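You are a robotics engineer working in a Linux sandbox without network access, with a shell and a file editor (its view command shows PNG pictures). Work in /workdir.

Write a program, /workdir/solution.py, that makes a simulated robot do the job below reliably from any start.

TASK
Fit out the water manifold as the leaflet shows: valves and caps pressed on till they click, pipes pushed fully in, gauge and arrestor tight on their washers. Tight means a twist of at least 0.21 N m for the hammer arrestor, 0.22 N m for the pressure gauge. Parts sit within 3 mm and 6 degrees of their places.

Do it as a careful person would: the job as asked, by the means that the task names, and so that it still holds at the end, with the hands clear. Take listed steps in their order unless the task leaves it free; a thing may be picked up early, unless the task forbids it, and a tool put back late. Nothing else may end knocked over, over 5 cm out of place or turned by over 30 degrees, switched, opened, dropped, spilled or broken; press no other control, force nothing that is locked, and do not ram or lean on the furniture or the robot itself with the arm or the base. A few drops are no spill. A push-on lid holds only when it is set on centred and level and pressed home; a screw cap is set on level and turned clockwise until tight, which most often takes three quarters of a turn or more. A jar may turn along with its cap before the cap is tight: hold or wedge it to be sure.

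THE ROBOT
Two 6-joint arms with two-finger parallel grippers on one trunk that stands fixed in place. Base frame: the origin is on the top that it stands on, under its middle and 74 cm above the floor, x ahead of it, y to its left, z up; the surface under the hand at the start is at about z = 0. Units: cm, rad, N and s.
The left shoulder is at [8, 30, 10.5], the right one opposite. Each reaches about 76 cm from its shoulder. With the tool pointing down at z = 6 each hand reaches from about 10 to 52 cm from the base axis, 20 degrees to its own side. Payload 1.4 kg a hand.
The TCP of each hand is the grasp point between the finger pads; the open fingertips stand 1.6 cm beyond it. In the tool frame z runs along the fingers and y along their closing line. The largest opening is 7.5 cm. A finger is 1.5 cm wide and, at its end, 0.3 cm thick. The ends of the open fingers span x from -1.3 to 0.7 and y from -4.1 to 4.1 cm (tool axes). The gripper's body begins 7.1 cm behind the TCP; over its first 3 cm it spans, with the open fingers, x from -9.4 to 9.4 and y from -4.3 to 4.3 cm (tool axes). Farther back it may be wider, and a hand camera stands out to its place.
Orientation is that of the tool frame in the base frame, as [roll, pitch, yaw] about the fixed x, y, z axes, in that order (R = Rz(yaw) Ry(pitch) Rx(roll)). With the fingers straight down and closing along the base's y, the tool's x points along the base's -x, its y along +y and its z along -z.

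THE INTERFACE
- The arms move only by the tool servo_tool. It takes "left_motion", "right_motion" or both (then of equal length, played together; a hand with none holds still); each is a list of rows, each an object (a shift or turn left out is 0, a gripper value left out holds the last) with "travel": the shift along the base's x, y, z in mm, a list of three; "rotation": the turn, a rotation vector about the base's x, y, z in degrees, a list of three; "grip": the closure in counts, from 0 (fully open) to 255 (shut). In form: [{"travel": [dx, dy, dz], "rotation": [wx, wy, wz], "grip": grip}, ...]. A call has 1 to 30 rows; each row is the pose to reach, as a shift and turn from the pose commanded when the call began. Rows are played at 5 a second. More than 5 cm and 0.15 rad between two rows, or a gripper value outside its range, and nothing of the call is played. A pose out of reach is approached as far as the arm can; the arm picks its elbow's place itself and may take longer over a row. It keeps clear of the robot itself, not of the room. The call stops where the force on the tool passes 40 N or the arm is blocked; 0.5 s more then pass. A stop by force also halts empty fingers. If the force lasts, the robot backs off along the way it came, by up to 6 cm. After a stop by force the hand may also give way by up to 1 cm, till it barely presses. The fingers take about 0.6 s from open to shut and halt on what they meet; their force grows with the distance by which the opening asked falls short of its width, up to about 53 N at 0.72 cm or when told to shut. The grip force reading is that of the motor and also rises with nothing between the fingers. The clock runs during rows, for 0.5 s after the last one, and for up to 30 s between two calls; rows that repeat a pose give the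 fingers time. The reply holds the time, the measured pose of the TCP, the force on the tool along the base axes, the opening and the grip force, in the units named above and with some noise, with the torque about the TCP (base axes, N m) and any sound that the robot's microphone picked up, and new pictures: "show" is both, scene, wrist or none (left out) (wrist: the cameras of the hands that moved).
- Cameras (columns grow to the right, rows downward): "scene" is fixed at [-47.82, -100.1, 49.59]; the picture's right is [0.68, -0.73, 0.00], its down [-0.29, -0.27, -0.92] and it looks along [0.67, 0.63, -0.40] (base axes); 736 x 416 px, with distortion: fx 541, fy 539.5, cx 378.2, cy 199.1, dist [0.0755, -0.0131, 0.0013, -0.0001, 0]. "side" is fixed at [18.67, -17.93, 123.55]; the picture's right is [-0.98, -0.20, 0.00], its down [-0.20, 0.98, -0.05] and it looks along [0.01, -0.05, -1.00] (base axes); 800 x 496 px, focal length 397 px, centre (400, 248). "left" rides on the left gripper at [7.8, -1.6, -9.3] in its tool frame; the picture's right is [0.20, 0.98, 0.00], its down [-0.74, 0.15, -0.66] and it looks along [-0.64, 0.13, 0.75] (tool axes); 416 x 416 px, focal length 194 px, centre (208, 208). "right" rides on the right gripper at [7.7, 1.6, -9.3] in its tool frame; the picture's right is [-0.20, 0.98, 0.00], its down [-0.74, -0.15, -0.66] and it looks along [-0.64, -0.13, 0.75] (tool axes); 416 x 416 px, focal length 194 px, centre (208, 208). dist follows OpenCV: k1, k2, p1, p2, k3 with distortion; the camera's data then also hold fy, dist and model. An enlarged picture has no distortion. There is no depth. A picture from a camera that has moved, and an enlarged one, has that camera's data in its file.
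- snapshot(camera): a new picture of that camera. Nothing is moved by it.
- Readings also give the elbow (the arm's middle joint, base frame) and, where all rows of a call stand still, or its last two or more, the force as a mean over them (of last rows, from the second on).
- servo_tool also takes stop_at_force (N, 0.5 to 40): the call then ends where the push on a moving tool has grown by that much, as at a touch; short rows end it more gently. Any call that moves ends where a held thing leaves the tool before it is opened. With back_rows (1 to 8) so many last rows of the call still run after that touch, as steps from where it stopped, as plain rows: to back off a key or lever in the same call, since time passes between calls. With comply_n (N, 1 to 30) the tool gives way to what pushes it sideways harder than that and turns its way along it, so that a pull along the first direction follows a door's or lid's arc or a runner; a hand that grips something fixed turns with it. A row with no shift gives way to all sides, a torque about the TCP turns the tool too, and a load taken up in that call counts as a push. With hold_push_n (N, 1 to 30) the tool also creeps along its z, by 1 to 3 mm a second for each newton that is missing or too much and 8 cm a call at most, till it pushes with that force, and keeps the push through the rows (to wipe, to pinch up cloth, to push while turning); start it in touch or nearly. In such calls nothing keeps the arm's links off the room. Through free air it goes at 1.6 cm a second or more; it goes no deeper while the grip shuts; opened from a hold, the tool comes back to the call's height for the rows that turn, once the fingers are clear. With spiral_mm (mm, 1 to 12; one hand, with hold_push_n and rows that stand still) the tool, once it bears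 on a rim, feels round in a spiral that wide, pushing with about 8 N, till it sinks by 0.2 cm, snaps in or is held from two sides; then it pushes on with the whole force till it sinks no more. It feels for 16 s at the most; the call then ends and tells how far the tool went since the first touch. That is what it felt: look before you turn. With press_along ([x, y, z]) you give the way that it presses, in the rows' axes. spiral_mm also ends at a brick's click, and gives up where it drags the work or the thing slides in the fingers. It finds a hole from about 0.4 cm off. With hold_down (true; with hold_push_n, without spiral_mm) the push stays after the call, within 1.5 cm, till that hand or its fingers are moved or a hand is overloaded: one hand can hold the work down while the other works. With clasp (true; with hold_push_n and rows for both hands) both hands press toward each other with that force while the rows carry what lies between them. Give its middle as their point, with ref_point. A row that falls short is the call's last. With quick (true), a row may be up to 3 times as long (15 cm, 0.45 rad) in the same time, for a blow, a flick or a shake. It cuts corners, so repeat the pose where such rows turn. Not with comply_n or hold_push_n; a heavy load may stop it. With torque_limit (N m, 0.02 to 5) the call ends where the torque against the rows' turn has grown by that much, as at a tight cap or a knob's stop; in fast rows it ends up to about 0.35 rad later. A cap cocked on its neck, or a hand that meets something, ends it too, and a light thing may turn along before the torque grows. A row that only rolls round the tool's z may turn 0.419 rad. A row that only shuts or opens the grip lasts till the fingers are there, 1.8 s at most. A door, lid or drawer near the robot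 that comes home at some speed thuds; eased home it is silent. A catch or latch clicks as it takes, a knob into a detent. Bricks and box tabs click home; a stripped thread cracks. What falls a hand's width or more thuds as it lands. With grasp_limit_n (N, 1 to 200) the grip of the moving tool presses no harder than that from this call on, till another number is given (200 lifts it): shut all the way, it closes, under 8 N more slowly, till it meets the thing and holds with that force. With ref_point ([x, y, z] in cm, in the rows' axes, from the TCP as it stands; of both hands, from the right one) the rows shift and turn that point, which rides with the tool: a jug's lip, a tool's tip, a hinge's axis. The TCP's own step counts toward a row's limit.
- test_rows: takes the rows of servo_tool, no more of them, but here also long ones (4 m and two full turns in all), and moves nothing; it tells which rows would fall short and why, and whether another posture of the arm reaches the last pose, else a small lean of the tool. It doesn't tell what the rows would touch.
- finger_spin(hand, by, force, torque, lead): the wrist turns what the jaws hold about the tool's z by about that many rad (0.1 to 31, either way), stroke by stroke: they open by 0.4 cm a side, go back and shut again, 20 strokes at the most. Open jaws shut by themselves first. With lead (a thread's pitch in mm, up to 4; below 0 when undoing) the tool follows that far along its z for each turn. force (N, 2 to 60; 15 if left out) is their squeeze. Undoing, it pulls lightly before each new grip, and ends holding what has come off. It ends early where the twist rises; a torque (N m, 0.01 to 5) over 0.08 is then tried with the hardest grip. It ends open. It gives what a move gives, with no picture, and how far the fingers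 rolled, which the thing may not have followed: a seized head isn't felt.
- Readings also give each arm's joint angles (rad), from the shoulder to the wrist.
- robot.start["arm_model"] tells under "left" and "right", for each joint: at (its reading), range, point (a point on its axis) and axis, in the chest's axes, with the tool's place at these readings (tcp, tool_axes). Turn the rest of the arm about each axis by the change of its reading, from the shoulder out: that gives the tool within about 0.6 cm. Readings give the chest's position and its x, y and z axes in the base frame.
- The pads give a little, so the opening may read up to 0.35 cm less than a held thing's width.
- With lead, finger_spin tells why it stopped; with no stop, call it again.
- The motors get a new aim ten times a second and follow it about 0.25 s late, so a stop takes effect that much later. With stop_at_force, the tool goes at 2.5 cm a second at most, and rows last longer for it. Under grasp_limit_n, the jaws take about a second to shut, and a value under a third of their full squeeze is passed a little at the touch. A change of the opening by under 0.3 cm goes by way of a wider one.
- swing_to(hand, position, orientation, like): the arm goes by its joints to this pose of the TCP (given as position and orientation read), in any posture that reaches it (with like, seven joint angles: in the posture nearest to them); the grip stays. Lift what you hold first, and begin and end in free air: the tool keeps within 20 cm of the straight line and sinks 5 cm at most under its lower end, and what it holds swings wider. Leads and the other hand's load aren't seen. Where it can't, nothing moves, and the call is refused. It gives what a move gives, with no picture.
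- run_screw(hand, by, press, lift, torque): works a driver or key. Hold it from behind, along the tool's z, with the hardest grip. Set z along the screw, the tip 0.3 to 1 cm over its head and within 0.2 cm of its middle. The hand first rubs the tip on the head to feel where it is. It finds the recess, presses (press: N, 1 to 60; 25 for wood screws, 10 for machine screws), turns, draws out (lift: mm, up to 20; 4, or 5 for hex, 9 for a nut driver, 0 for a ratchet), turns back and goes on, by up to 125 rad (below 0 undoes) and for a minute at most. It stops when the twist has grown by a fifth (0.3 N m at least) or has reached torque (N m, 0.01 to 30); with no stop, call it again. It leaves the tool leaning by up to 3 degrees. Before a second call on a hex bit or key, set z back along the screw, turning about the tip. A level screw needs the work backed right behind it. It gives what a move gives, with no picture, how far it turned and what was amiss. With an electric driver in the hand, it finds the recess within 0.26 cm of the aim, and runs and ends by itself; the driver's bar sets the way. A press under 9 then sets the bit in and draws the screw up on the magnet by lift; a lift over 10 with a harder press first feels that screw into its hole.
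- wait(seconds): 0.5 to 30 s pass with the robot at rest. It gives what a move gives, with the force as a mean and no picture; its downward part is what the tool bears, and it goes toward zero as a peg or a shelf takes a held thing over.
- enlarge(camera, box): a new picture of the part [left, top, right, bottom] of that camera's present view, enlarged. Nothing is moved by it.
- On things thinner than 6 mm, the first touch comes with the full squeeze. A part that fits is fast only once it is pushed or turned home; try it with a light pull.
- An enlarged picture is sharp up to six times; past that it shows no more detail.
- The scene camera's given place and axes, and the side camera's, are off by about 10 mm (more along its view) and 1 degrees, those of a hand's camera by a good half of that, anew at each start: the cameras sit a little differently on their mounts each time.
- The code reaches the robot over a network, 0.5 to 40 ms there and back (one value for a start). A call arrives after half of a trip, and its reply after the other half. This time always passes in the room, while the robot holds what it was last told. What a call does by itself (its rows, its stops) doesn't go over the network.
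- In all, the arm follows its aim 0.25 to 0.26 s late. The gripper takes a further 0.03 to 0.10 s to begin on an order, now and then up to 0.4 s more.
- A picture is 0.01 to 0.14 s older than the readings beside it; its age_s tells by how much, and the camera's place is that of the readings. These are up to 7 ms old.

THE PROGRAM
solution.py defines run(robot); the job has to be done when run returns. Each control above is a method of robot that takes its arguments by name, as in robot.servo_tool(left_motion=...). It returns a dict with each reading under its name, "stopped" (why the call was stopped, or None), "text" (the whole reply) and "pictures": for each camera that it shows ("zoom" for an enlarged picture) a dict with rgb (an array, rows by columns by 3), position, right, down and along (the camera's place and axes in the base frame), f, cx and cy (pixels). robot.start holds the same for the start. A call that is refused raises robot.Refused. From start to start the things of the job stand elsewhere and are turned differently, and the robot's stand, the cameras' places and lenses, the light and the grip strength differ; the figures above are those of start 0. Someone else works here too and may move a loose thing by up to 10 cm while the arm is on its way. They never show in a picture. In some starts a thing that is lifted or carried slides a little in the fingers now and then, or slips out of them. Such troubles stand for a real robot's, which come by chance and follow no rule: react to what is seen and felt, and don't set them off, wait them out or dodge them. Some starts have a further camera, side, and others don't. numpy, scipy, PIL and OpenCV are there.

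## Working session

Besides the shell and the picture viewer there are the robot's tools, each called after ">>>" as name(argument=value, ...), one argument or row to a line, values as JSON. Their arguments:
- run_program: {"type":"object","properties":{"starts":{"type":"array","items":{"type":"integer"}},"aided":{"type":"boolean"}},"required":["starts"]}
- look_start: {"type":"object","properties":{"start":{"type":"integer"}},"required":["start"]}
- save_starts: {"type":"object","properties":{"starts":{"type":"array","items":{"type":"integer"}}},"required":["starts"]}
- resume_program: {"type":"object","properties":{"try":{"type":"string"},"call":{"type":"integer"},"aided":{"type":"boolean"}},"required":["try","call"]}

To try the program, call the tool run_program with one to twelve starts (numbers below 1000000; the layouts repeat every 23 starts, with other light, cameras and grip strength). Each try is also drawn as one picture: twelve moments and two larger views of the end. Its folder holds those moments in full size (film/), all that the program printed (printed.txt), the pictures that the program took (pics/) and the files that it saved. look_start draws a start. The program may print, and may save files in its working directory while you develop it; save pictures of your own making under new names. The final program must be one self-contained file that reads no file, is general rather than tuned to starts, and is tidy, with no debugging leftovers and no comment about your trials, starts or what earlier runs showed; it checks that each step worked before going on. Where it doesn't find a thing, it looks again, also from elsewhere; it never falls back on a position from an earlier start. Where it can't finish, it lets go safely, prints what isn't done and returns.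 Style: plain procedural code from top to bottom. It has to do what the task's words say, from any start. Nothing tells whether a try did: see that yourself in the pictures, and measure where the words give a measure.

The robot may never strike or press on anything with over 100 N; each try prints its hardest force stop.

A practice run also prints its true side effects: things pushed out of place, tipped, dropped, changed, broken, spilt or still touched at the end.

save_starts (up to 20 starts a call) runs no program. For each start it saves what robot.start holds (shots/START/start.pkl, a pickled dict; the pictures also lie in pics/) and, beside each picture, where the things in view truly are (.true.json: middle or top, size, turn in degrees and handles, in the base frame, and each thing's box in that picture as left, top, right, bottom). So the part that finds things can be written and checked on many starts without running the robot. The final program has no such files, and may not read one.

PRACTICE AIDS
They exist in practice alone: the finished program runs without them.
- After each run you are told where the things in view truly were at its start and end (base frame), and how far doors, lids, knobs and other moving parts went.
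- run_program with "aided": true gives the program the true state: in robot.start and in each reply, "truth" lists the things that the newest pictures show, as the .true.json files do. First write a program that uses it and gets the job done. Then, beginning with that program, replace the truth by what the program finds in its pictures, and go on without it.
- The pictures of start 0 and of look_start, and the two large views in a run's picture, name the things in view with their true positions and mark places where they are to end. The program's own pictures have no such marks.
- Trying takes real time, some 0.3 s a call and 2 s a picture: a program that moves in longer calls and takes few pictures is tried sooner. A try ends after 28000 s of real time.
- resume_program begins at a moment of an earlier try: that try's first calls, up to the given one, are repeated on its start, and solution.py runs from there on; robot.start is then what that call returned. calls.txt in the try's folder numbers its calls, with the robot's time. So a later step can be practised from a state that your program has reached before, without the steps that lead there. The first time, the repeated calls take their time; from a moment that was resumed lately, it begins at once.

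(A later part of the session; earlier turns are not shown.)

```bash
cd /workdir && cat src/78_handle.py src/80_mount.py
```

```text
# ---------------------------------------------------------------- picking up and setting down

IN_HAND = np.array([0.03, 0.15, 0.06, 0.35, 0.06, 0.35])


def check_place(job, arm, part, steady=False):
    """Look closely at a part and correct its pose. Tells whether it is there.

    A steady part has just been measured, and is taken to have moved only where the picture plainly shows it.
    """
    view = photograph(arm, middle(part), span(part))
    painted, spread = paints_about(job, arm, view, part), part["spread"]
    sights = [(view, part["kind"], SAME, hand_in(view) + [MANIFOLD] + standing_in(job, view, part))]
    shifted, fits = dict(part), []
    place_by_colour(view, painted, shifted)
    for guess, share, favour in [(part, 1, 1), (shifted, 1, 1)] + [(part, 1 / 6, 1.25)] * steady:
        if (abs(middle(guess) - middle(part)) < 6 * spread[3:]).all():
            pose, score, _ = fit(sights, guess["pose"], share * spread, CLOSELY, middle(guess))
            pose = unspun(part["kind"], pose, part["pose"])
            agreement = colour_match(view, painted, dict(part, pose=pose))[0]
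            log("    guess", view["id"], score, agreement, gap(part["pose"], pose)[3:])  #D
            if agreement >= 0 and score > (0.12 if agreement > 0.8 else 0.22):
                fits.append((pose, favour * score))
    log(" check_place", part["kind"], view["id"], *([best_of(fits)[1], gap(part["pose"], best_of(fits)[0]) * ([57.3] * 3 + [1] * 3), best_of(fits)[0][:3, 3]] if fits else ["NO"]))  #D
    mark("fit%04d" % view["id"], (view["eye"], part["kind"], best_of(fits)[0] if fits else part["pose"]))  #D
    if fits:
        part["pose"] = best_of(fits)[0]
    return bool(fits)


def holding(arm):
    return arm["load"] is not None and arm["width"] > 0.25


def check_hold(job, arm, free=True):
    """Measure how the part sits between the fingers, where it may have slid. Tells whether it is there.

    A part that is not free is partly hidden by what it touches, so the last measurement then counts for more.
    """
    if not holding(arm):
        log("LOST")  #D
        return False
    part, tool = arm["load"], tool_now(arm)
    part["pose"] = tool @ part["held"]
    view = photograph(arm, middle(part), span(part))
    others = [dict(thing, pose=inv(tool) @ thing["pose"]) for thing in [MANIFOLD] + standing_in(job, view, part)]
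    view["eye"] = arm["camera"]
    sights, pivot = [(view, part["kind"], SAME, hand_in(view) + others)], np.zeros(3)
    before, share, favour = (part["gripped"], 0.3, 1.25) if free else (part["held"], 0.08, 1.6)
    held, score, _ = best_of(fit(sights, before, share * IN_HAND, CLOSELY[skip:], pivot) for skip in (0, 2))
    fits = [fit(sights, part["held"], IN_HAND, CLOSELY, pivot)]
    for enough, shifts, depths in ((0.42, (-0.5, 0, 0.5), (-0.4, 0.6)), (0.35, (-1.2, 0, 1.2), (0, 1.3))):
        if max(score, best_of(fits)[1]) < enough:
            fits += [fit(sights, at(x, 0, z) @ turn(Y, swing) @ part["held"], IN_HAND, CLOSELY, pivot, 250)
                     for x, z, swing in itertools.product(shifts, depths, np.multiply(shifts, 0.55))]
    if arm["width"] < 1:
        fits += [fit(sights, part["held"] @ turn(Z, spin), IN_HAND.clip(0.1), CLOSELY, pivot, 250)
                 for spin in np.linspace(-0.8, 0.8, 7)]
    slid, better, _ = best_of(fits)
    first = score  #D
    if better > favour * score:
        held, score = slid, better
        part["gripped"] = unspun(part["kind"], slid, part["held"])
    held = unspun(part["kind"], held, part["held"])
    log(" check_hold", part["kind"], view["id"], first, better, "SLID" if score == better else "", gap(part["held"], held) * ([57.3] * 3 + [1] * 3), held[:3, 3], arm["width"])  #D
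    mark("fit%04d" % view["id"], (view["eye"], part["kind"], held))  #D
    mark("hold%04d" % view["id"], (dict(part), others))  #D
    if score < 0.2:
        return False
    part["held"], part["pose"] = held, tool @ held
    return True


def drawn_off(part, tool, spare):
    """The tool drawn back from a part till its TCP is about that far clear of it."""
    return at(*way_out(tool) * max(heights(part).max() + spare - tool[Z, 3], 1)) @ tool


def close_in(job, arm, part, grasp, short):
    """Lower the open fingers round a part, to that much short of a grasp, till the picture shows it between them."""
    lead, allowed = np.zeros(3), np.array([0.25, 0.3, 0.2 if np.ptp(heights(part)) < 2 or arm["width"] < 3 else 0.35])
    short = short * way_out(part["pose"] @ grasp)
    for attempt in range(4):
        tool = at(*lead + short) @ part["pose"] @ grasp
        if attempt:
            slide(arm, drawn_off(part, tool_now(arm), 2.5))
        path = line(arm, drawn_off(part, tool, 1.8), tool)
        if not (len(path) and follow(arm, path, 0.3, False) and check_place(job, arm, part)):
            return False
        miss = gap(part["pose"] @ grasp, tool_now(arm))[3:] - short
        log(" close_in", miss @ tool_now(arm)[:3, :3], arm["force"])  #D
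        if (abs(miss @ tool_now(arm)[:3, :3]) < allowed * (1 + attempt / 3)).all():
            return True
        lead = (lead - 0.7 * miss).clip(-0.5, 0.5) * (norm(miss) < 1)
    return False


def let_go(arm):
    """Take the strain off the arm, open the fingers and lift them clear of the part."""
    part = arm["load"]
    part.update(pose=tool_now(arm) @ part["held"], lost=not holding(arm))
    arm["load"] = None
    relax(arm)
    set_jaws(arm, arm["width"] + SPARE)
    slide(arm, drawn_off(part, tool_now(arm), 3.2))


def set_down(job, arm, place):
    """Stand the held part on the table. Tells whether it came down on it; if not, the hand keeps it."""
    part = arm["load"]
    if not (travel(job, arm, eased(arm, at(z=3) @ place @ inv(part["held"]))) and check_hold(job, arm)):
        return False
    tool = place @ inv(part["held"])
    slide(arm, at(z=0.3) @ tool, 0.25, False)
    press(arm, at(z=-0.15) @ tool, tool[:3, 3], -1.5 * UP)
    log("DOWN", place[:3, 3], gap(tool, tool_now(arm)))  #D
    if tool_now(arm)[Z, 3] > tool[Z, 3] + 0.6:
        slide(arm, at(z=3) @ tool)
        return False
    let_go(arm)
    part.update(pose=place, spread=ON_A_TOP)
    return True


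def put_aside(job, arm):
    """Get rid of a part that cannot be fitted as it is held, as gently as the room allows."""
    part = arm["load"]
    kind = part["kind"]
    log("ASIDE")  #D
    if holding(arm):
        lies = sorted(LIES[kind], key=lambda lie: -((lie @ ALIKE[kind])[:, Z, :3] @ part["pose"][Z, :3]).max())
        lie = max(lies[0] @ ALIKE[kind], key=lambda pose: pose[Z, :3] @ part["pose"][Z, :3])
        places = np.array([resting(kind, spot @ yaw @ lie) for spot in free_spots(job, part) for yaw in ROUND])
        joints = joints_for(arm, at(z=1) @ places @ inv(part["held"]))
        handy = (k for k in np.argsort(-leeway(joints)) if leeway(joints[k]) > 0 and free_room(job, arm, joints[k]) > 0.7)
        if any(set_down(job, arm, places[k]) for k in itertools.islice(handy, 2)):
            return
    if holding(arm):
        spot = min(free_spots(job, part), key=lambda spot: abs(norm(gap(arm["stand"], spot)[3:]) - 30))
        tools = spot @ at(z=10) @ ROUND @ turn(Y, np.pi)
        joints = joints_for(arm, tools)
        travel(job, arm, joints[np.argmax(leeway(joints))])
        part["pose"] = tool_now(arm) @ part["held"]
        slide(arm, at(z=0.3 - min(heights(part).min(), tool_now(arm)[Z, 3] - 1.6)) @ tool_now(arm), 0.25, False)
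    let_go(arm)


def take_hold(job, part, move):
    """Shut the fingers on a part where it lies. Tells whether they have it."""
    arm, grasp = move["arm"], move["pose"]
    part["pose"], tool = move["start"], move["start"] @ grasp
    if not travel(job, arm, eased(arm, drawn_off(part, tool, 3.2))):
        return False
    set_jaws(arm, 7.5)
    look_round(job, arm, part)
    if not check_place(job, arm, part):
        forget(job, part)
        look_round(job, arm)
        return False
    joints = joints_for(arm, part["pose"] @ grasp)
    if (norm(gap(tool, part["pose"] @ grasp) * [4, 4, 4, 1, 1, 1]) > 1.5 or leeway(joints) < -0.03
            or crowding(job, part, part["pose"], move, [joints], 0.4) == np.inf):
        return False
    set_jaws(arm, move["width"] + move["spare"])
    flanked = part["kind"] == "pipe" or move["width"] < 1
    shallow = flanked or move["depth"] > 1.2
    if not close_in(job, arm, part, grasp, 0.45 * shallow):
        slide(arm, drawn_off(part, tool_now(arm), 3.2))
        return False
    if flanked:
        # Narrowed fingers come down on top of a rack's ribs or a valve's nut, and so cannot pinch them.
        set_jaws(arm, move["width"] + 0.3)
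    if shallow:
        press(arm, at(z=-0.2) @ part["pose"] @ grasp, tool_now(arm)[:3, 3], -1.5 * UP)
        log(" touch", gap(part["pose"] @ grasp, tool_now(arm))[3:], arm["force"])  #D
    held = inv(tool_now(arm)) @ part["pose"]
    set_jaws(arm, 0)
    part["held"] = part["gripped"] = at(y=-(held @ grasp)[Y, 3]) @ held
    arm["load"] = part
    log(" shut", arm["width"])  #D
    if abs(arm["width"] + 0.1 - move["width"]) > 0.4:
        let_go(arm)
    return holding(arm)


def lift(job, arm):
    """Raise the part that was just gripped. Tells whether it came along without sliding far; if not, it is put back."""
    part, tool = arm["load"], tool_now(arm)
    before = part["held"]
    if slide(arm, at(z=3.5) @ tool) and check_hold(job, arm):
        if norm((part["held"] @ inv(before))[:3, 3]) < 0.6:
            return True
        tool = tool @ before @ inv(part["held"])
    if holding(arm):
        slide(arm, tool, 0.3, False)
    let_go(arm)
    return False


# ---------------------------------------------------------------- fitting a part

# For each kind: its seat on the manifold or on a valve, how deep it goes on, and the pushes to try (N).
FITS = {"washer": (at(z=BOSS_SEAT), 1.73, [0.5, 1]), "arrestor": (at(z=6.6), 0.58, []), "gauge": (at(z=6.6), 0.58, []),
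        "cap": (at(z=STUB_SEAT), 2.18, range(8, 25, 4)), "pipe": (OUTLET @ at(z=5.95), 2.36, range(4, 11, 3)),
        "valve": (at(z=STUB_SEAT) @ turn(Z, -QUARTER), 2.18, range(8, 25, 4)),
        "handle": (at(z=5.63), 1.14, range(3, 13, 3))}
CLICKING, THREADED = ("cap", "valve"), ("arrestor", "gauge")
TIGHT_LEVEL, THREAD_DROP, TIGHT_TWIST = 5.9, 0.18 / (2 * np.pi), 0.4
# Where to feel for an opening that the part misses although the two look lined up.
FEELERS = 0.2 * np.array([(0, 0), (0, 0), (1, 0), (0, 1), (0, -1), (-1, 0), (1.4, 1.4), (1.4, -1.4), (-1.4, 0)])


def tip_of(part):
    return np.array([0.0, 0.0, SHAPES[part["kind"]]["low"][Z]])


def offset(part, pose, goal):
    """Where a part's tip is from its place, in the goal's axes."""
    return apply(inv(goal) @ pose, tip_of(part)) - tip_of(part)


def started(part, goal):
    """Whether a part is some way on its place. The deeper it is, the less it matters how central it looks."""
    off = offset(part, part["pose"], goal)
    deep = FITS[part["kind"]][1] - 0.28 - off[Z]
    return deep > 0 and norm(off[:2]) < min(0.3 + 2 * deep, 0.8)


def sight_up(job, arm, goal, free=False):
    """Look at the held part and its place together. Gives the goal as the arm reckons it; None without the part."""
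    if not check_hold(job, arm, free):
        return None
    part = arm["load"]
    tip = apply(part["pose"], tip_of(part))
    view = photograph(arm, tip, 22)
    take_fix(arm, view, standing_in(job, view), free)
    part["pose"] = tool_now(arm) @ part["held"]
    aim = at(*apply(tool_now(arm) @ inv(tool_in(view)), tip) - tip) @ goal
    log(" SIGHT", part["kind"], offset(part, part["pose"], aim), np.degrees(gap(aim, part["pose"])[:3]), "drift", aim[:3, 3] - goal[:3, 3], arm["force"])  #D
    aside = offset(part, part["pose"], aim)[:2]
    return aim @ at(*aside - aside.clip(-0.1, 0.1)) if started(part, aim) else aim


def push(arm, aim, force):
    """Press the held part on along the way to its place. Gives how far it went."""
    part = arm["load"]
    out = offset(part, tool_now(arm) @ part["held"], aim)[Z]
    # A pipe may catch in its fitting where it halts, so it goes home in one stroke.
    ahead = aim @ at(z=-0.2 if part["kind"] == "pipe" else max(out - 0.6, -0.2))
    if out > -0.9 and holding(arm):
        press(arm, ahead @ inv(part["held"]), apply(ahead, tip_of(part)), -force * aim[:3, Z])
    log("  push", force, offset(part, tool_now(arm) @ part["held"], aim), np.degrees(gap(aim, tool_now(arm) @ part["held"])[:3]), arm["force"])  #D
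    return out - offset(part, tool_now(arm) @ part["held"], aim)[Z]


def enter(job, arm, goal):
    """Start the held part onto its place. Gives the goal as the arm reckons it, or None if it would not go."""
    part = arm["load"]
    depth, lead, misses = FITS[part["kind"]][1], np.zeros(2), 0
    if not travel(job, arm, eased(arm, at(z=1.8) @ goal @ at(z=depth + 0.7) @ inv(part["held"]))):
        return None
    aim = sight_up(job, arm, goal, True)
    for _ in range(12):
        if aim is None or misses == len(FEELERS):
            break
        back, rim, inside = (aim @ at(*lead + FEELERS[misses], depth + out) @ inv(part["held"])
                             for out in (0.7, 0.3, -0.3 if part["kind"] == "pipe" else -0.9))
        if leeway(joints_for(arm, np.array([rim, inside]))).min() < -0.04:
            break
        out = offset(part, part["pose"], aim)[Z]
        drawn_back = eased(arm, at(*goal[:3, Z] * max(depth + 0.5 - out, 0)) @ tool_now(arm))
        follow(arm, [drawn_back, run_up(arm, at(z=1) @ back, rim, apply(part["held"], tip_of(part)))], 0.4)
        if not follow(arm, [eased(arm, rim), eased(arm, inside)], 0.15, False):
            break
        if part["kind"] == "pipe":
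            push(arm, aim @ at(*lead + FEELERS[misses]), 2)
        aim = sight_up(job, arm, goal)
        if aim is not None:
            if started(part, aim):
                return aim
            miss = offset(part, part["pose"], aim)[:2] - FEELERS[misses]
            lead = (lead - 0.6 * miss).clip(-0.4, 0.4)
            misses += norm(miss) < 0.15
    slide(arm, at(z=1) @ at(*2 * goal[:3, Z]) @ tool_now(arm))
    return None


def push_home(job, arm, goal, aim):
    """Press the started part on, harder and rocking it where it sticks. Tells whether it went home."""
    part = arm["load"]
    kind = part["kind"]
    for effort, rocking in ((1.0, 0.0), (1.2, 1.5), (1.4, 2.5)):
        for force, aside in zip(FITS[kind][2], rocking * (0.3 if kind == "pipe" else 1) * FEELERS[1:]):
            for _ in range(8):
                if "snap" in arm["heard"] or push(arm, aim @ at(*aside), effort * force) <= 0.2:
                    break
        relax(arm)
        aim = sight_up(job, arm, goal)
        if aim is None or "snap" in arm["heard"]:
            break
        if kind not in CLICKING and offset(part, part["pose"], aim)[Z] < (0.9 if kind == "washer" else 0.17):
            return True
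    return "snap" in arm["heard"]


def twist_on(arm, drag):
    """Turn the held part on in small steps while the twist keeps rising. Tells whether it got tight."""
    for step in range(7):
        aim = solve(nudge(chain(arm["aim"])[-1], np.array([0, 0, -0.06, 0, 0, 0])))
        if leeway(aim) < -0.02 or not play(arm, [aim] * 3):
            break
        log("  twist", arm["twist"], drag, arm["joints"])  #D
        if not 0.05 * (step - 1) < arm["twist"] - drag < TIGHT_TWIST:
            break
    return arm["twist"] - drag >= TIGHT_TWIST


def screw_down(job, arm, aim, fresh):
    """Turn the held part clockwise, stroke by stroke and slowly toward the end. Tells whether it got tight."""
    part = arm["load"]
    grasp, angles, things = inv(aim) @ tool_now(arm), np.arange(40, -41, -1) * 0.1, around(job, arm)
    free = [leeway(joints) > 0.03 and elbow_room(arm, joints) > 0 and clearance(arm_balls(arm, joints, 7.5), things) > 0.2
            for joints in joints_for(arm, aim @ turn(Z, angles) @ grasp)]
    first, last = 40 - np.cumprod(free[39::-1]).sum(), 40 + np.cumprod(free[41:]).sum()
    here, turned, opening, drags = 40, 0.0, arm["width"] + 2.6, [0.1]
    for _ in range(50):
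        start, easy = here, fresh and turned + angles[here] - angles[last] < 20
        tools = aim @ at(z=fresh * max(TIGHT_LEVEL - aim[Z, 3], -turned * THREAD_DROP)) @ turn(Z, angles) @ grasp
        through = follow(arm, joints_for(arm, at(z=-0.25) @ tools[start:last + 1]), 1.0 if easy else 0.6, False,
                         torque_limit=0.45 if easy else 0.3)
        here = first + np.argmin(norm(joints_for(arm, tools[first:last + 1]) - arm["joints"], axis=1))
        turned += angles[start] - angles[here]
        log(" stroke", first, start, here, last, turned, through, arm["twist"], arm["force"], arm["width"], tool_now(arm)[Z, 3])  #D
        if through and arm["twist"] < np.median(drags) + 0.15:
            drags.append(arm["twist"])
        elif twist_on(arm, max(np.median(drags), 0)):
            return True
        if not holding(arm) or turned > 50:
            break
        if through or here > last - 4:
            set_jaws(arm, opening)
            follow(arm, joints_for(arm, tools[first:here + 1][::-1]))
            set_jaws(arm, 0)
            here = first
    return False


def in_place(job, arm, part, goal):
    """Look at a part that has been let go on its place. Gives how far it stands out; infinity if it isn't there."""
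    view, axis = photograph(arm, apply(goal, SHAPES[part["kind"]]["middle"]), 20), abs(goal[:3, Z])
    part.update(pose=goal, spread=np.r_[0.01 + 0.1 * axis, 0.05 + 0.5 * axis])
    take_fix(arm, view, standing_in(job, view))
    sights = [(view, part["kind"], SAME, hand_in(view) + [MANIFOLD] + standing_in(job, view, part))]
    fits = [fit(sights, goal @ at(z=out), part["spread"], CLOSELY) for out in (0, 0.6, 1.2, 1.8)]
    pose, score, _ = fits[0] if fits[0][1] > best_of(fits)[1] - 0.1 else best_of(fits)
    step = gap(goal, unspun(part["kind"], pose, goal))
    out = 0.0 if "snap" in arm["heard"] else max(step[3:] @ goal[:3, Z], 0)
    part["pose"] = nudge(goal, step * np.r_[axis, 0, 0, 0]) @ at(z=out * (out > 0.18))
    agreement = colour_match(view, paints(view, []), part)[0]
    log(" IN PLACE", part["kind"], view["id"], fits[0][1], score, agreement, step * ([57.3] * 3 + [1] * 3))  #D
    mark("fit%04d" % view["id"], (view["eye"], part["kind"], pose))  #D
    return out if agreement > 0.1 else np.inf


def mount(job, move):
    """Fit the held part at the move's end and let go of it. Tells whether it is seen to sit there."""
    arm, goal = move["arm"], move["end"]
    part, arm["heard"] = arm["load"], ""
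    threaded, aim = part["kind"] in THREADED, enter(job, arm, goal)
    if aim is None:
        job["setbacks"].append(goal @ inv(part["held"]))
        return False
    for attempt in range(3):
        if attempt and not take_hold(job, part, dict(move, start=part["pose"])):
            break
        done = screw_down(job, arm, aim, attempt == 0) if threaded else push_home(job, arm, goal, aim)
        let_go(arm)
        out = in_place(job, arm, part, at(z=threaded * (TIGHT_LEVEL - goal[Z, 3])) @ goal)
        if done and out < (0.45 if part["kind"] == "pipe" else 0.3):
            return True
        if part["kind"] not in CLICKING + THREADED and out < 0.12 * (1 + attempt):
            return True
    return False
```

```bash
cd /workdir && cat src/90_job.py src/75_survey.py src/68_recognise.py
```

```text
# ---------------------------------------------------------------- the job

# The leaflet's steps in their order: the kind of part, its colour and its place along the manifold.
VALVES = [("red", STUBS[0]), ("red", STUBS[2]), ("blue", STUBS[3]), ("blue", STUBS[4])]
STEPS = ([("washer", "", BOSS_Y), ("washer", "", -BOSS_Y), ("arrestor", "", BOSS_Y), ("gauge", "", -BOSS_Y),
          ("cap", "", STUBS[1]), ("cap", "", STUBS[5])] + [("valve", "", y) for _, y in VALVES]
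         + [(kind, colour, y) for kind in ("pipe", "handle") for colour, y in VALVES])


def handy_arm(job, point):
    return min(job["arms"], key=lambda arm: abs(norm(arm["stand"][:3, 3] - point) - 35))


def find_hole(job, part):
    """Look at a cap or a handle that may have rolled over from two sides, to learn which way its hole faces."""
    kind, arm = part["kind"], handy_arm(job, middle(part))
    rolls = at(*SHAPES[kind]["middle"]) @ HOLES[kind][0] @ at(*-SHAPES[kind]["middle"])
    across, signs = min((part["pose"] @ rolls)[:, :3, Z], key=lambda axis: abs(axis[Z])), np.zeros(len(rolls))
    for x, y, _ in (across, -across):
        if face(job, arm, middle(part), 18, 0.85, np.arctan2(y, x)) and check_place(job, arm, part):
            view = photograph(arm, middle(part), span(part))
            screens = hand_in(view) + [MANIFOLD] + standing_in(job, view, part)
            signs += [hole_sign(view, kind, part["pose"] @ roll, screens) for roll in rolls]
            log("HOLE", kind, view["id"], signs)  #D
    part.update(pose=part["pose"] @ rolls[np.argmax(signs)], unsure=False)


def peer(job, wanted, point):
    """Look round a point from several sides till the wanted parts are known, however they lie."""
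    arm = handy_arm(job, point)
    for heading in (0.0, np.pi, QUARTER):
        if not all_known(job, wanted) and face(job, arm, point * [1, 1, 0], 24, 0.35, heading):
            look_round(job, arm)
            if not all_known(job, wanted):
                look_round(job, arm, tumbled=wanted[0][0])


def search(job, wanted, near):
    """Seek a missing part where it was last known, then all over the table, then at stray patches of its colour."""
    peer(job, wanted, near)
    job["hints"], visited = [], [near]
    sweep(job, wanted, 0.25)
    for paint, point in sorted(job["hints"], key=lambda hint: norm(hint[1] - near)):
        kind, colour = wanted[0]
        if kind in KINDS[paint] and colour in ("", paint) and min(norm(visited - point, axis=1)) > 10 > len(visited):
            visited.append(point)
            peer(job, wanted, point)


def goal_of(job, number):
    """The pose in which a step's part is to sit."""
    kind, _, y = STEPS[number]
    seat = at(y=y) @ (FITS["valve"][0] if kind in ("pipe", "handle") else SAME)
    for valve in job["parts"]:
        if valve["fitted"] and valve["kind"] == "valve" and abs(valve["pose"][Y, 3] - y) < 1:
            seat = valve["pose"]
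    return seat @ FITS[kind][0]


def foreseen(job, first, last):
    """The job as it will stand once these steps are done too."""
    return dict(job, parts=job["parts"] + [{"kind": STEPS[k][0], "pose": goal_of(job, k)} for k in range(first, last)])


def last_turn(part):
    return max(k for k, step in enumerate(STEPS) if step[:2] == (part["kind"], part["colour"]))


def parking_move(job, number, part):
    """A move that sets a part aside, to a place from which it can be taken when its turn comes."""
    later = foreseen(job, number, last_turn(part))
    return plan(job, part, goal_of(job, last_turn(part)), stopovers_for(later, part), later)


def bystanders(job, number, points, distance):
    """The loose parts for later steps that lie near these points."""
    return [part for part in job["parts"] if not part["fitted"] and last_turn(part) > number
            and min(norm(points - middle(part), axis=1)) < distance]


def clearing_move(job, number, chosen):
    """A move that saves a later part from being boxed in by this step, if one is needed."""
    soon = foreseen(job, number, number + 1)
    for part in bystanders(job, number, [middle(soon["parts"][-1])], 20):
        if_left = 0 if part is chosen else total(next_move(soon, [part], goal_of(job, last_turn(part))))
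        move = parking_move(job, number, part) if if_left > 14 else None
        if total(move) + 2 < if_left:
            log("CLEAR", part["kind"], middle(part), if_left, total(move))  #D
            return move
    return None


def unblocking_move(job, number, awkward):
    """A move that takes another part out of this step's way, if that makes the step much less awkward."""
    wanted, goal = loose(job, *STEPS[number][:2]), goal_of(job, number)
    for part in bystanders(job, number, [goal[:3, 3], *map(middle, wanted)], 16):
        without = dict(job)
        forget(without, part)
        if_gone = total(next_move(without, loose(without, *STEPS[number][:2]), goal))
        move = parking_move(job, number, part) if if_gone + 5 < awkward else None
        if total(move) < awkward + 6:
            log("CLEAR unblock", part["kind"], middle(part), awkward, if_gone, total(move))  #D
            return move
    return None


def choose_move(job, number, tidy):
    """The next move toward a step, or None. It may be one that tidies another part away first."""
    wanted = loose(job, *STEPS[number][:2])
    move = next_move(job, wanted, goal_of(job, number))
    if tidy and wanted and total(move) > 14:
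        move = unblocking_move(job, number, total(move)) or move
    if tidy and move and move["final"]:
        move = clearing_move(job, number, move["part"]) or move
    return move


def make_move(job, move):
    """Take a part up and fit it or set it down. The hand is empty afterwards."""
    arm, part = move["arm"], move["part"]
    log("MOVE", part["kind"], arm["name"], move["width"], move["total"], move["final"], middle(part), part["pose"][Z, :3], joints_for(arm, move["start"] @ move["pose"]))  #D
    if not (take_hold(job, part, move) and lift(job, arm)):
        job["setbacks"].append(move["start"] @ move["pose"])
    elif move["final"]:
        part["fitted"] = mount(job, move)
    elif not set_down(job, arm, move["end"]):
        job["setbacks"].append(move["end"] @ move["pose"])
    if arm["load"]:
        put_aside(job, arm)
        part["unsure"] = True


def do_step(job, number):
    """Fit one part, taking it up anew as often as it gets away. Tells whether it sits in its place."""
    kind, colour, y = STEPS[number]
    wanted = [step[:2] for step in STEPS[number:] if step[:2] == (kind, colour)]
    near, searches = np.array([-12.0, y, 0.0]), 0
    for attempt in range(24):
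        log("STEP", number, kind, colour, y)  #D
        mark("job", (job, number))  #D
        for part in job["parts"]:
            if part["kind"] in HOLES and part["unsure"]:
                find_hole(job, part)
        move = choose_move(job, number, attempt < 10)
        if move is None:
            searches += 1
            if searches > 2:
                break
            for part in loose(job, kind, colour):
                near = middle(part)
                forget(job, part)
            search(job, wanted + wanted[:searches - 1], near)
            continue
        part = move["part"]
        known = [(part["kind"], part["colour"])] * len(loose(job, part["kind"], part["colour"]))
        make_move(job, move)
        if part["fitted"]:
            return True
        near = middle(part)
        if part.get("lost") or not check_place(job, move["arm"], part):
            job["fallen"].add(part["kind"])
            forget(job, part)
            search(job, known, near)
        elif move["final"] and kind != "washer" and started(part, move["end"]):
            break
    return False


def new_job(robot):
    return {"arms": [new_arm(robot, "right"), new_arm(robot, "left")], "fixtures": [MANIFOLD], "parts": [],
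            "setbacks": [], "hints": [], "fallen": set()}


def run(robot):
    job, done = new_job(robot), 0
    if get_bearings(job):
        sweep(job, [step[:2] for step in STEPS])
        while done < len(STEPS) and do_step(job, done):
            done += 1
        travel(job, job["arms"][0], parked(job["arms"][0]))
    if done < len(STEPS):
        print("Not fitted:", ", ".join(f"{colour} {kind}".strip() for kind, colour, _ in STEPS[done:]))


# ---------------------------------------------------------------- finding the manifold and the leaflet

ALONG = np.arange(-25, 25.1)
MANIFOLD_PROBES = np.array(probe_grid("white", [-3.5], ALONG[abs(abs(ALONG) - 12.8) > 4.6], 1.53)
                           + probe_grid("copper", [0], ALONG[abs(abs(ALONG) - 11) < 9], 3.6)
                           + probe_grid("red", [-4, -3], range(9, 18), 1.53)
                           + probe_grid("blue", [-4, -3], range(-17, -8), 1.53))


def find_manifold(arm, view):
    """Seek the manifold by its labels in one view, and calibrate the arm by it. Tells whether it showed."""
    painted, eye = paints(view, []), view["eye"][:3, 3]
    guesses, fits = [SAME], [(None, 0.35, None)]
    for end, paint in ((1, "red"), (-1, "blue")):
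        for label in patches(view, painted, paint):
            poses = np.vstack([at(*eye + far * (label - eye)) @ all_round(Z, 120) @ at(3.5, -end * along, -1.5)
                               for far in np.arange(0.85, 1.16, 0.05) for along in (9.8, 12.8, 15.8)])
            alike = likeness(view, poses, MANIFOLD_PROBES)
            guesses += [poses[k] for k in np.argsort(-alike)[:2] if alike[k] > 8]
    for guess in guesses:
        points = outline(view, "manifold", guess, hand_in(view), 600)[0]
        if len(points) > 450:
            found = fit([(view, "manifold", SAME, hand_in(view))], guess, np.repeat([0.08, 2], 3),
                        (20, 16, 12, 8, 8, 5, 3), points.mean(0), 300)
            if likeness(view, found[0][None], MANIFOLD_PROBES)[0] > 0:
                fits.append(found)
    pose = best_of(fits)[0]
    if pose is None:
        return False
    view["eye"] = inv(pose) @ view["eye"]
    if not arm["fixes"]:
        stand = inv(pose) @ arm["stand"]
        arm["stand"] = at(*stand[:2, 3]) @ turn(Z, np.arctan2(stand[Y, X], stand[X, X]))
    return take_fix(arm, view, [])


def find_leaflet(views):
    """The leaflet on its stand behind the manifold, or None."""
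    across = np.linspace(-20.3, 20.3, 9)
    probes = np.array([(*apply(LEAFLET_SLANT, (0, y, z)), CODE["white"]) for y in across for z in (0.8, 4, 10, 18)]
                      + probe_grid("wood", [-1], across, 0) + probe_grid("wood", [0, 2, 4], [-22.5, 22.5], 0))
    spots = np.array([at(x, y) for x in np.arange(8, 45, 1.5) for y in range(-50, 51, 2)])
    poses = (spots[:, None] @ turn(Z, np.radians(np.arange(-40, 41, 5)))).reshape(-1, 4, 4)
    rough = poses[np.argmax(sum(likeness(view, poses, probes) for view in views))]
    pose, score, _ = fit([(view, "leaflet", SAME, hand_in(view)) for view in views], rough,
                         [0.001, 0.001, 0.1, 2, 2, 0.01], (12, 8, 6, 6), most=100)
    log("leaflet", score, pose[:2, 3], np.degrees(np.arctan2(pose[1, 0], pose[0, 0])))  #D
    return {"kind": "leaflet", "pose": pose} if score > 0.3 else None


def get_bearings(job):
    """Calibrate both arms on the manifold and find what stands in their way. Tells whether that worked."""
    views = []
    for arm in job["arms"]:
        follow(arm, [craned(arm, 0), tucked(arm, 0)])
        if not any(follow(arm, [tucked(arm, swing)]) and find_fingers(arm) for swing in (0, -0.6, 0.6, -1.2)):
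            return False
    for arm in job["arms"]:
        own = []
        for posture in [craned(arm, swing) for swing in (-0.4, 0.2, 0.8, 1.4)] + [tucked(arm, 1.4 - 0.7 * k) for k in range(4)]:
            follow(arm, [posture])
            own.append(photograph(arm))
        follow(arm, [parked(arm)])
        arm["table"] = np.median([tones(view)[:150] for view in own[1:-1]], axis=(0, 1, 2))
        for seeking in (True, False):
            for view in own:
                view.update(table=arm["table"], eye=tool_at(arm, view["joints"], view["way"]) @ arm["camera"])
                if seeking:
                    find_manifold(arm, view)
        views += own if arm["fixes"] else []
    job["arms"].sort(key=lambda arm: -len(arm["fixes"]))
    first, second = job["arms"]
    leaflet = views and find_leaflet(views)
    if not leaflet:
        return False
    stand = first["pedestal"] @ inv(first["foot"]) @ second["foot"]
    second.update(stand=stand, pedestal=stand, trim=np.zeros(len(TRIM_SPREAD)), fixes=[])
    # The arms keep in front of the leaflet's top edge, or within the room that they have already passed through.
    passed = np.vstack([arm_balls(arm, np.linspace(parked(arm), tucked(arm, 1.4), 9), 7.5) for arm in job["arms"]])
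    limit = max(leaflet["pose"][X, 3] + 15, (passed[:, X] + passed[:, 3]).max() + 2.2)
    job["fixtures"] += [leaflet, {"kind": "backdrop", "pose": at(limit)}]
    log("limit", limit)  #D
    for arm in (second, first):
        for y, heading, distance in ((14, 0, 34), (-14, 0, 34), (-12, 1.5, 26), (-15, -1.5, 26), (12, -1.5, 26), (15, 1.5, 26)):
            y = np.clip(y, arm["stand"][Y, 3] - 50, arm["stand"][Y, 3] + 50)
            if face(job, arm, (0, y, 4), distance, 0.5, heading):
                find_manifold(arm, photograph(arm))
    return all(len(arm["fixes"]) > 1 for arm in job["arms"])


def loose(job, kind, colour):
    return [part for part in job["parts"] if (part["kind"], part["colour"], part["fitted"]) == (kind, colour, False)]


def all_known(job, wanted):
    return all(len(loose(job, *name)) >= wanted.count(name) for name in wanted)


def sweep(job, wanted, offset=0.0):
    """Look over the table with one arm after the other till all the wanted parts are known."""
    for arm in job["arms"]:
        swings = np.array([1.5, 0.75, 0, -0.75, -1.5]) + offset
        for posture in [craned(arm, swing) for swing in swings] + [tucked(arm, swing) for swing in swings[::-1]]:
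            if all_known(job, wanted):
                return
            if free_room(job, arm, posture) > 1 and travel(job, arm, posture):
                look_round(job, arm)


# ---------------------------------------------------------------- recognising the parts

KINDS = {"white": ["gauge"], "copper": ["arrestor"], "green": ["washer"], "red": ["pipe", "handle"],
         "blue": ["pipe", "handle"], "brass": ["valve"], "black": ["cap", "gauge"]}
# The turns in which a part comes to rest on a level top.
LIES = {"washer": [SAME], "arrestor": [SAME, *ROUND @ turn(Y, 1.6)], "cap": [SAME, *ROUND[:12] @ turn(Y, QUARTER)],
        "gauge": [*FLIP, *ROUND @ turn(Y, 1.15), *ROUND @ turn(Y, QUARTER)],
        "valve": [*ROUND, *ROUND @ turn(Y, QUARTER), *ROUND @ turn(Y, -QUARTER), *ROUND @ turn(X, 0.8)],
        "pipe": ROUND[:12] @ turn(Y, QUARTER), "handle": ROUND[:12]}
# Parts whose outline doesn't tell where their hole is: the turns that hide it, and pairs of points in and beside it.
HOLES = {"cap": (FLIP, ROUND[:, None, :3, X] * [[0.55], [1.0]]),
         "handle": (all_round(X, 4), ROUND[::12, None, :3, X] * [[0.1], [0.9]])}
ANYHOW = np.array([nudge(SAME, np.r_[spin, 0, 0, 0]) for spin in Rotation.random(400, 0).as_rotvec()])
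RACKS = {"washer": 1.5, "pipe": 1.0}
ON_A_TOP = np.array([0.002, 0.002, 0.3, 1.0, 1.0, 0.4])
TUMBLED = np.array([0.3, 0.3, 0.3, 1.5, 1.5, 2.0])
CLOSELY = (16, 10, 6, 4, 3, 3)
# How far across and along the manifold parts are sought.
WORKPLACE = (46, 78)


def middle(part):
    return apply(part["pose"], SHAPES[part["kind"]]["middle"])


def span(part):
    return 2 * SHAPES[part["kind"]]["size"] + 5


def heights(part):
    return apply(part["pose"], SHAPES[part["kind"]]["points"])[:, Z]


def standing_in(job, view, *but):
    """The parts that may show in a view."""
    return [part for part in job["parts"] if all(part is not other for other in but)
            and abs(pixels(view, apply(inv(view["eye"]), middle(part))) - len(view["rgb"]) / 2).max() < 400]


def forget(job, part):
    job["parts"] = [other for other in job["parts"] if other is not part]


def unspun(kind, pose, like):
    """Of the poses in which a part looks the same, the one most like the given pose."""
    pose = nearest(pose @ ALIKE[kind], like)
    relative = inv(pose) @ like
    spin = np.arctan2(relative[1, 0] - relative[0, 1], relative[0, 0] + relative[1, 1])
    return pose @ turn(Z, spin * (len(ALIKE[kind]) > 2))


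def paints_about(job, arm, view, part):
    """The paints in a view with the other things left out, except those behind the part's expected place."""
    things, points = around(job, arm, part), apply(part["pose"], SHAPES[part["kind"]]["edges"][:40, :3])
    before = [thing for thing in things if hidden_by(thing, view["eye"][:3, 3], points, 0).mean() > 0.2]
    return np.where(silhouette(view, [part]) == UNSEEN, paints(view, things), paints(view, before))


def merit(painted, drawn):
    """What each pixel is worth as a sign of the paint that is drawn there."""
    return np.select([(painted == UNSEEN) | (drawn == UNSEEN) | (drawn == CODE["wood"]), painted == drawn,
                      painted == CODE["wood"]], [0.0, 1.0, -1.0], -0.3).astype(np.float32)


def colour_match(view, painted, part):
    """How well a part's colours agree with the picture (-1 to 1), the share of it in sight, and its pixels."""
    drawn = silhouette(view, [part])
    worth = merit(painted, drawn)
    spots = pixels(view, apply(inv(view["eye"]) @ part["pose"], SHAPES[part["kind"]]["edges"][:60, :3]))
    framed = ((spots > 0) & (spots < len(drawn))).all(1).mean()
    seen = np.count_nonzero(worth)
    return worth.sum() / (seen + 1), framed * seen / (np.count_nonzero(merit(drawn, drawn)) + 1), worth.sum()


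def place_by_colour(view, painted, part):
    """Shift a part on its level to where its colours best match the picture. Gives how well they do."""
    small = dict(view, rgb=painted[2::4, 2::4], f=view["f"] / 4, centre=(view["centre"] - 2) / 4)
    drawn = silhouette(small, [part])
    left, top, wide, high = cv2.boundingRect(np.uint8(drawn != UNSEEN))
    if not wide:
        return 0.0
    local = apply(inv(view["eye"]), middle(part))
    reach = int(min(4 * small["f"] / max(local[Z], 1), 40))
    window = np.pad(small["rgb"], reach, constant_values=UNSEEN)[top:top + high + 2 * reach, left:left + wide + 2 * reach]
    drawn = drawn[top:top + high, left:left + wide]
    totals = sum(cv2.matchTemplate(merit(window, code), np.float32(drawn == code), cv2.TM_CCORR)
                 for code in set(drawn.flat) - {UNSEEN})
    _, best, _, shift = cv2.minMaxLoc(totals)
    target = on_level(small, pixels(small, local) + shift - reach, middle(part)[Z])
    part["pose"] = at(*target - middle(part)) @ part["pose"]
    return best


def recognise(job, arm, view, point, paint, tumbled=False):
    """The part that a patch of paint near a point belongs to, or None."""
    painted = paints(view, around(job, arm))
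    screens = hand_in(view) + [MANIFOLD] + standing_in(job, view)
    on_plate = (abs(point[:2]) < SHAPES["manifold"]["high"][:2]).all()
    guesses = [{"kind": kind, "colour": paint if paint in ("red", "blue") else "", "fitted": False,
                "spread": TUMBLED if tumbled else ON_A_TOP, "unsure": kind in job["fallen"],
                "pose": resting(kind, at(*point) @ lie @ at(*-SHAPES[kind]["middle"]), level)}
               for kind in KINDS[paint] for lie in (ANYHOW if tumbled else LIES[kind])
               for level in ([1.5] if on_plate else {0, 0 if tumbled else RACKS.get(kind, 0)})]
    totals = np.array([place_by_colour(view, painted, guess) for guess in guesses])
    found = []
    for part in (guesses[k] for k in np.argsort(-totals)[:12 if tumbled else 8] if totals[k] > 0.7 * totals.max() > 20):
        pose, score, _ = fit([(view, part["kind"], SAME, screens)], part["pose"], part["spread"], CLOSELY,
                             middle(part), 250)
        part["pose"] = unspun(part["kind"], pose, part["pose"])
        agreement, share, total = colour_match(view, painted, part)
        if score > max(0.33, 0.75 - 0.6 * share) and agreement > 0.35 and share > 0.4:
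            found.append((score + total / (16 * totals.max()), part))
        log("    guess", view["id"], paint, part["kind"], score, agreement, share, total / 16, part["pose"][:3, 3], part["pose"][:3, Z], part["pose"][:2, X]) if not found or found[-1][1] is part and found[-1][0] == max(f[0] for f in found) else 0  #D
    return max(found, key=lambda pair: pair[0])[1] if found else None


def look_round(job, arm, target=None, tumbled=None):
    """Bring the list of parts up to date with what the camera sees from where it is."""
    view = photograph(arm)
    take_fix(arm, view, standing_in(job, view))
    for part in job["parts"]:
        if not part["fitted"] and part is not target and norm(middle(part) - view["eye"][:3, 3]) < 45:
            agreement, share, _ = colour_match(view, paints_about(job, arm, view, part), part)
            if share > 0.7 and agreement < -0.1:
                log(" gone", part["kind"], part["pose"][:3, 3], view["id"], agreement)  #D
                forget(job, part)
    for paint in (paint for paint, kinds in KINDS.items() if tumbled in kinds or not tumbled):
        tried = []
        while points := [point for point in patches(view, paints(view, around(job, arm)), paint, WORKPLACE)
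                         if norm(point - view["eye"][:3, 3]) < (35 if target or tumbled else 75)
                         and all(norm(point - other) > 2 for other in tried)][:6 - len(tried)]:
            tried.append(points[0])
            close = photograph(arm, points[0], 17)
            part = recognise(job, arm, close, points[0], paint, tumbled)
            mark("rec%04d" % close["id"], (dict(job, arms=[dict(a, reply=0, fixes=[]) for a in job["arms"]]), arm["name"], points[0], paint))  #D
            if part:
                log(" found", part["colour"], part["kind"], part["pose"][:3, 3], close["id"])  #D
                mark("fit%04d" % close["id"], (close["eye"], part["kind"], part["pose"]))  #D
                job["parts"].append(part)
            else:
                job["hints"].append((paint, points[0]))


def hole_sign(view, kind, pose, screens):
    """How much a view speaks for a part's hole being where this pose has it."""
    pose, score, _ = fit([(view, kind, SAME, screens)], pose, np.repeat([0.02, 0.5], 3), CLOSELY)
    eye, points = view["eye"][:3, 3], apply(pose, HOLES[kind][1])
    covered = any(hidden_by(screen, eye, points[:, 1], 0.1).any() for screen in screens)
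    if covered or score < 0.2 or unit(pose[:3, 3] - eye) @ pose[:3, Z] < 0.35:
        return 0.3 * score
    light = np.log(cv2.GaussianBlur(view["rgb"].max(2).astype(np.float32), (0, 0), 2) + 6)
    shades = cv2.remap(light, np.float32(pixels(view, apply(inv(view["eye"]), points))), None, cv2.INTER_LINEAR)
    return 0.3 * score + abs(shades[:, 0] - shades[:, 1]).mean() - 0.19
```

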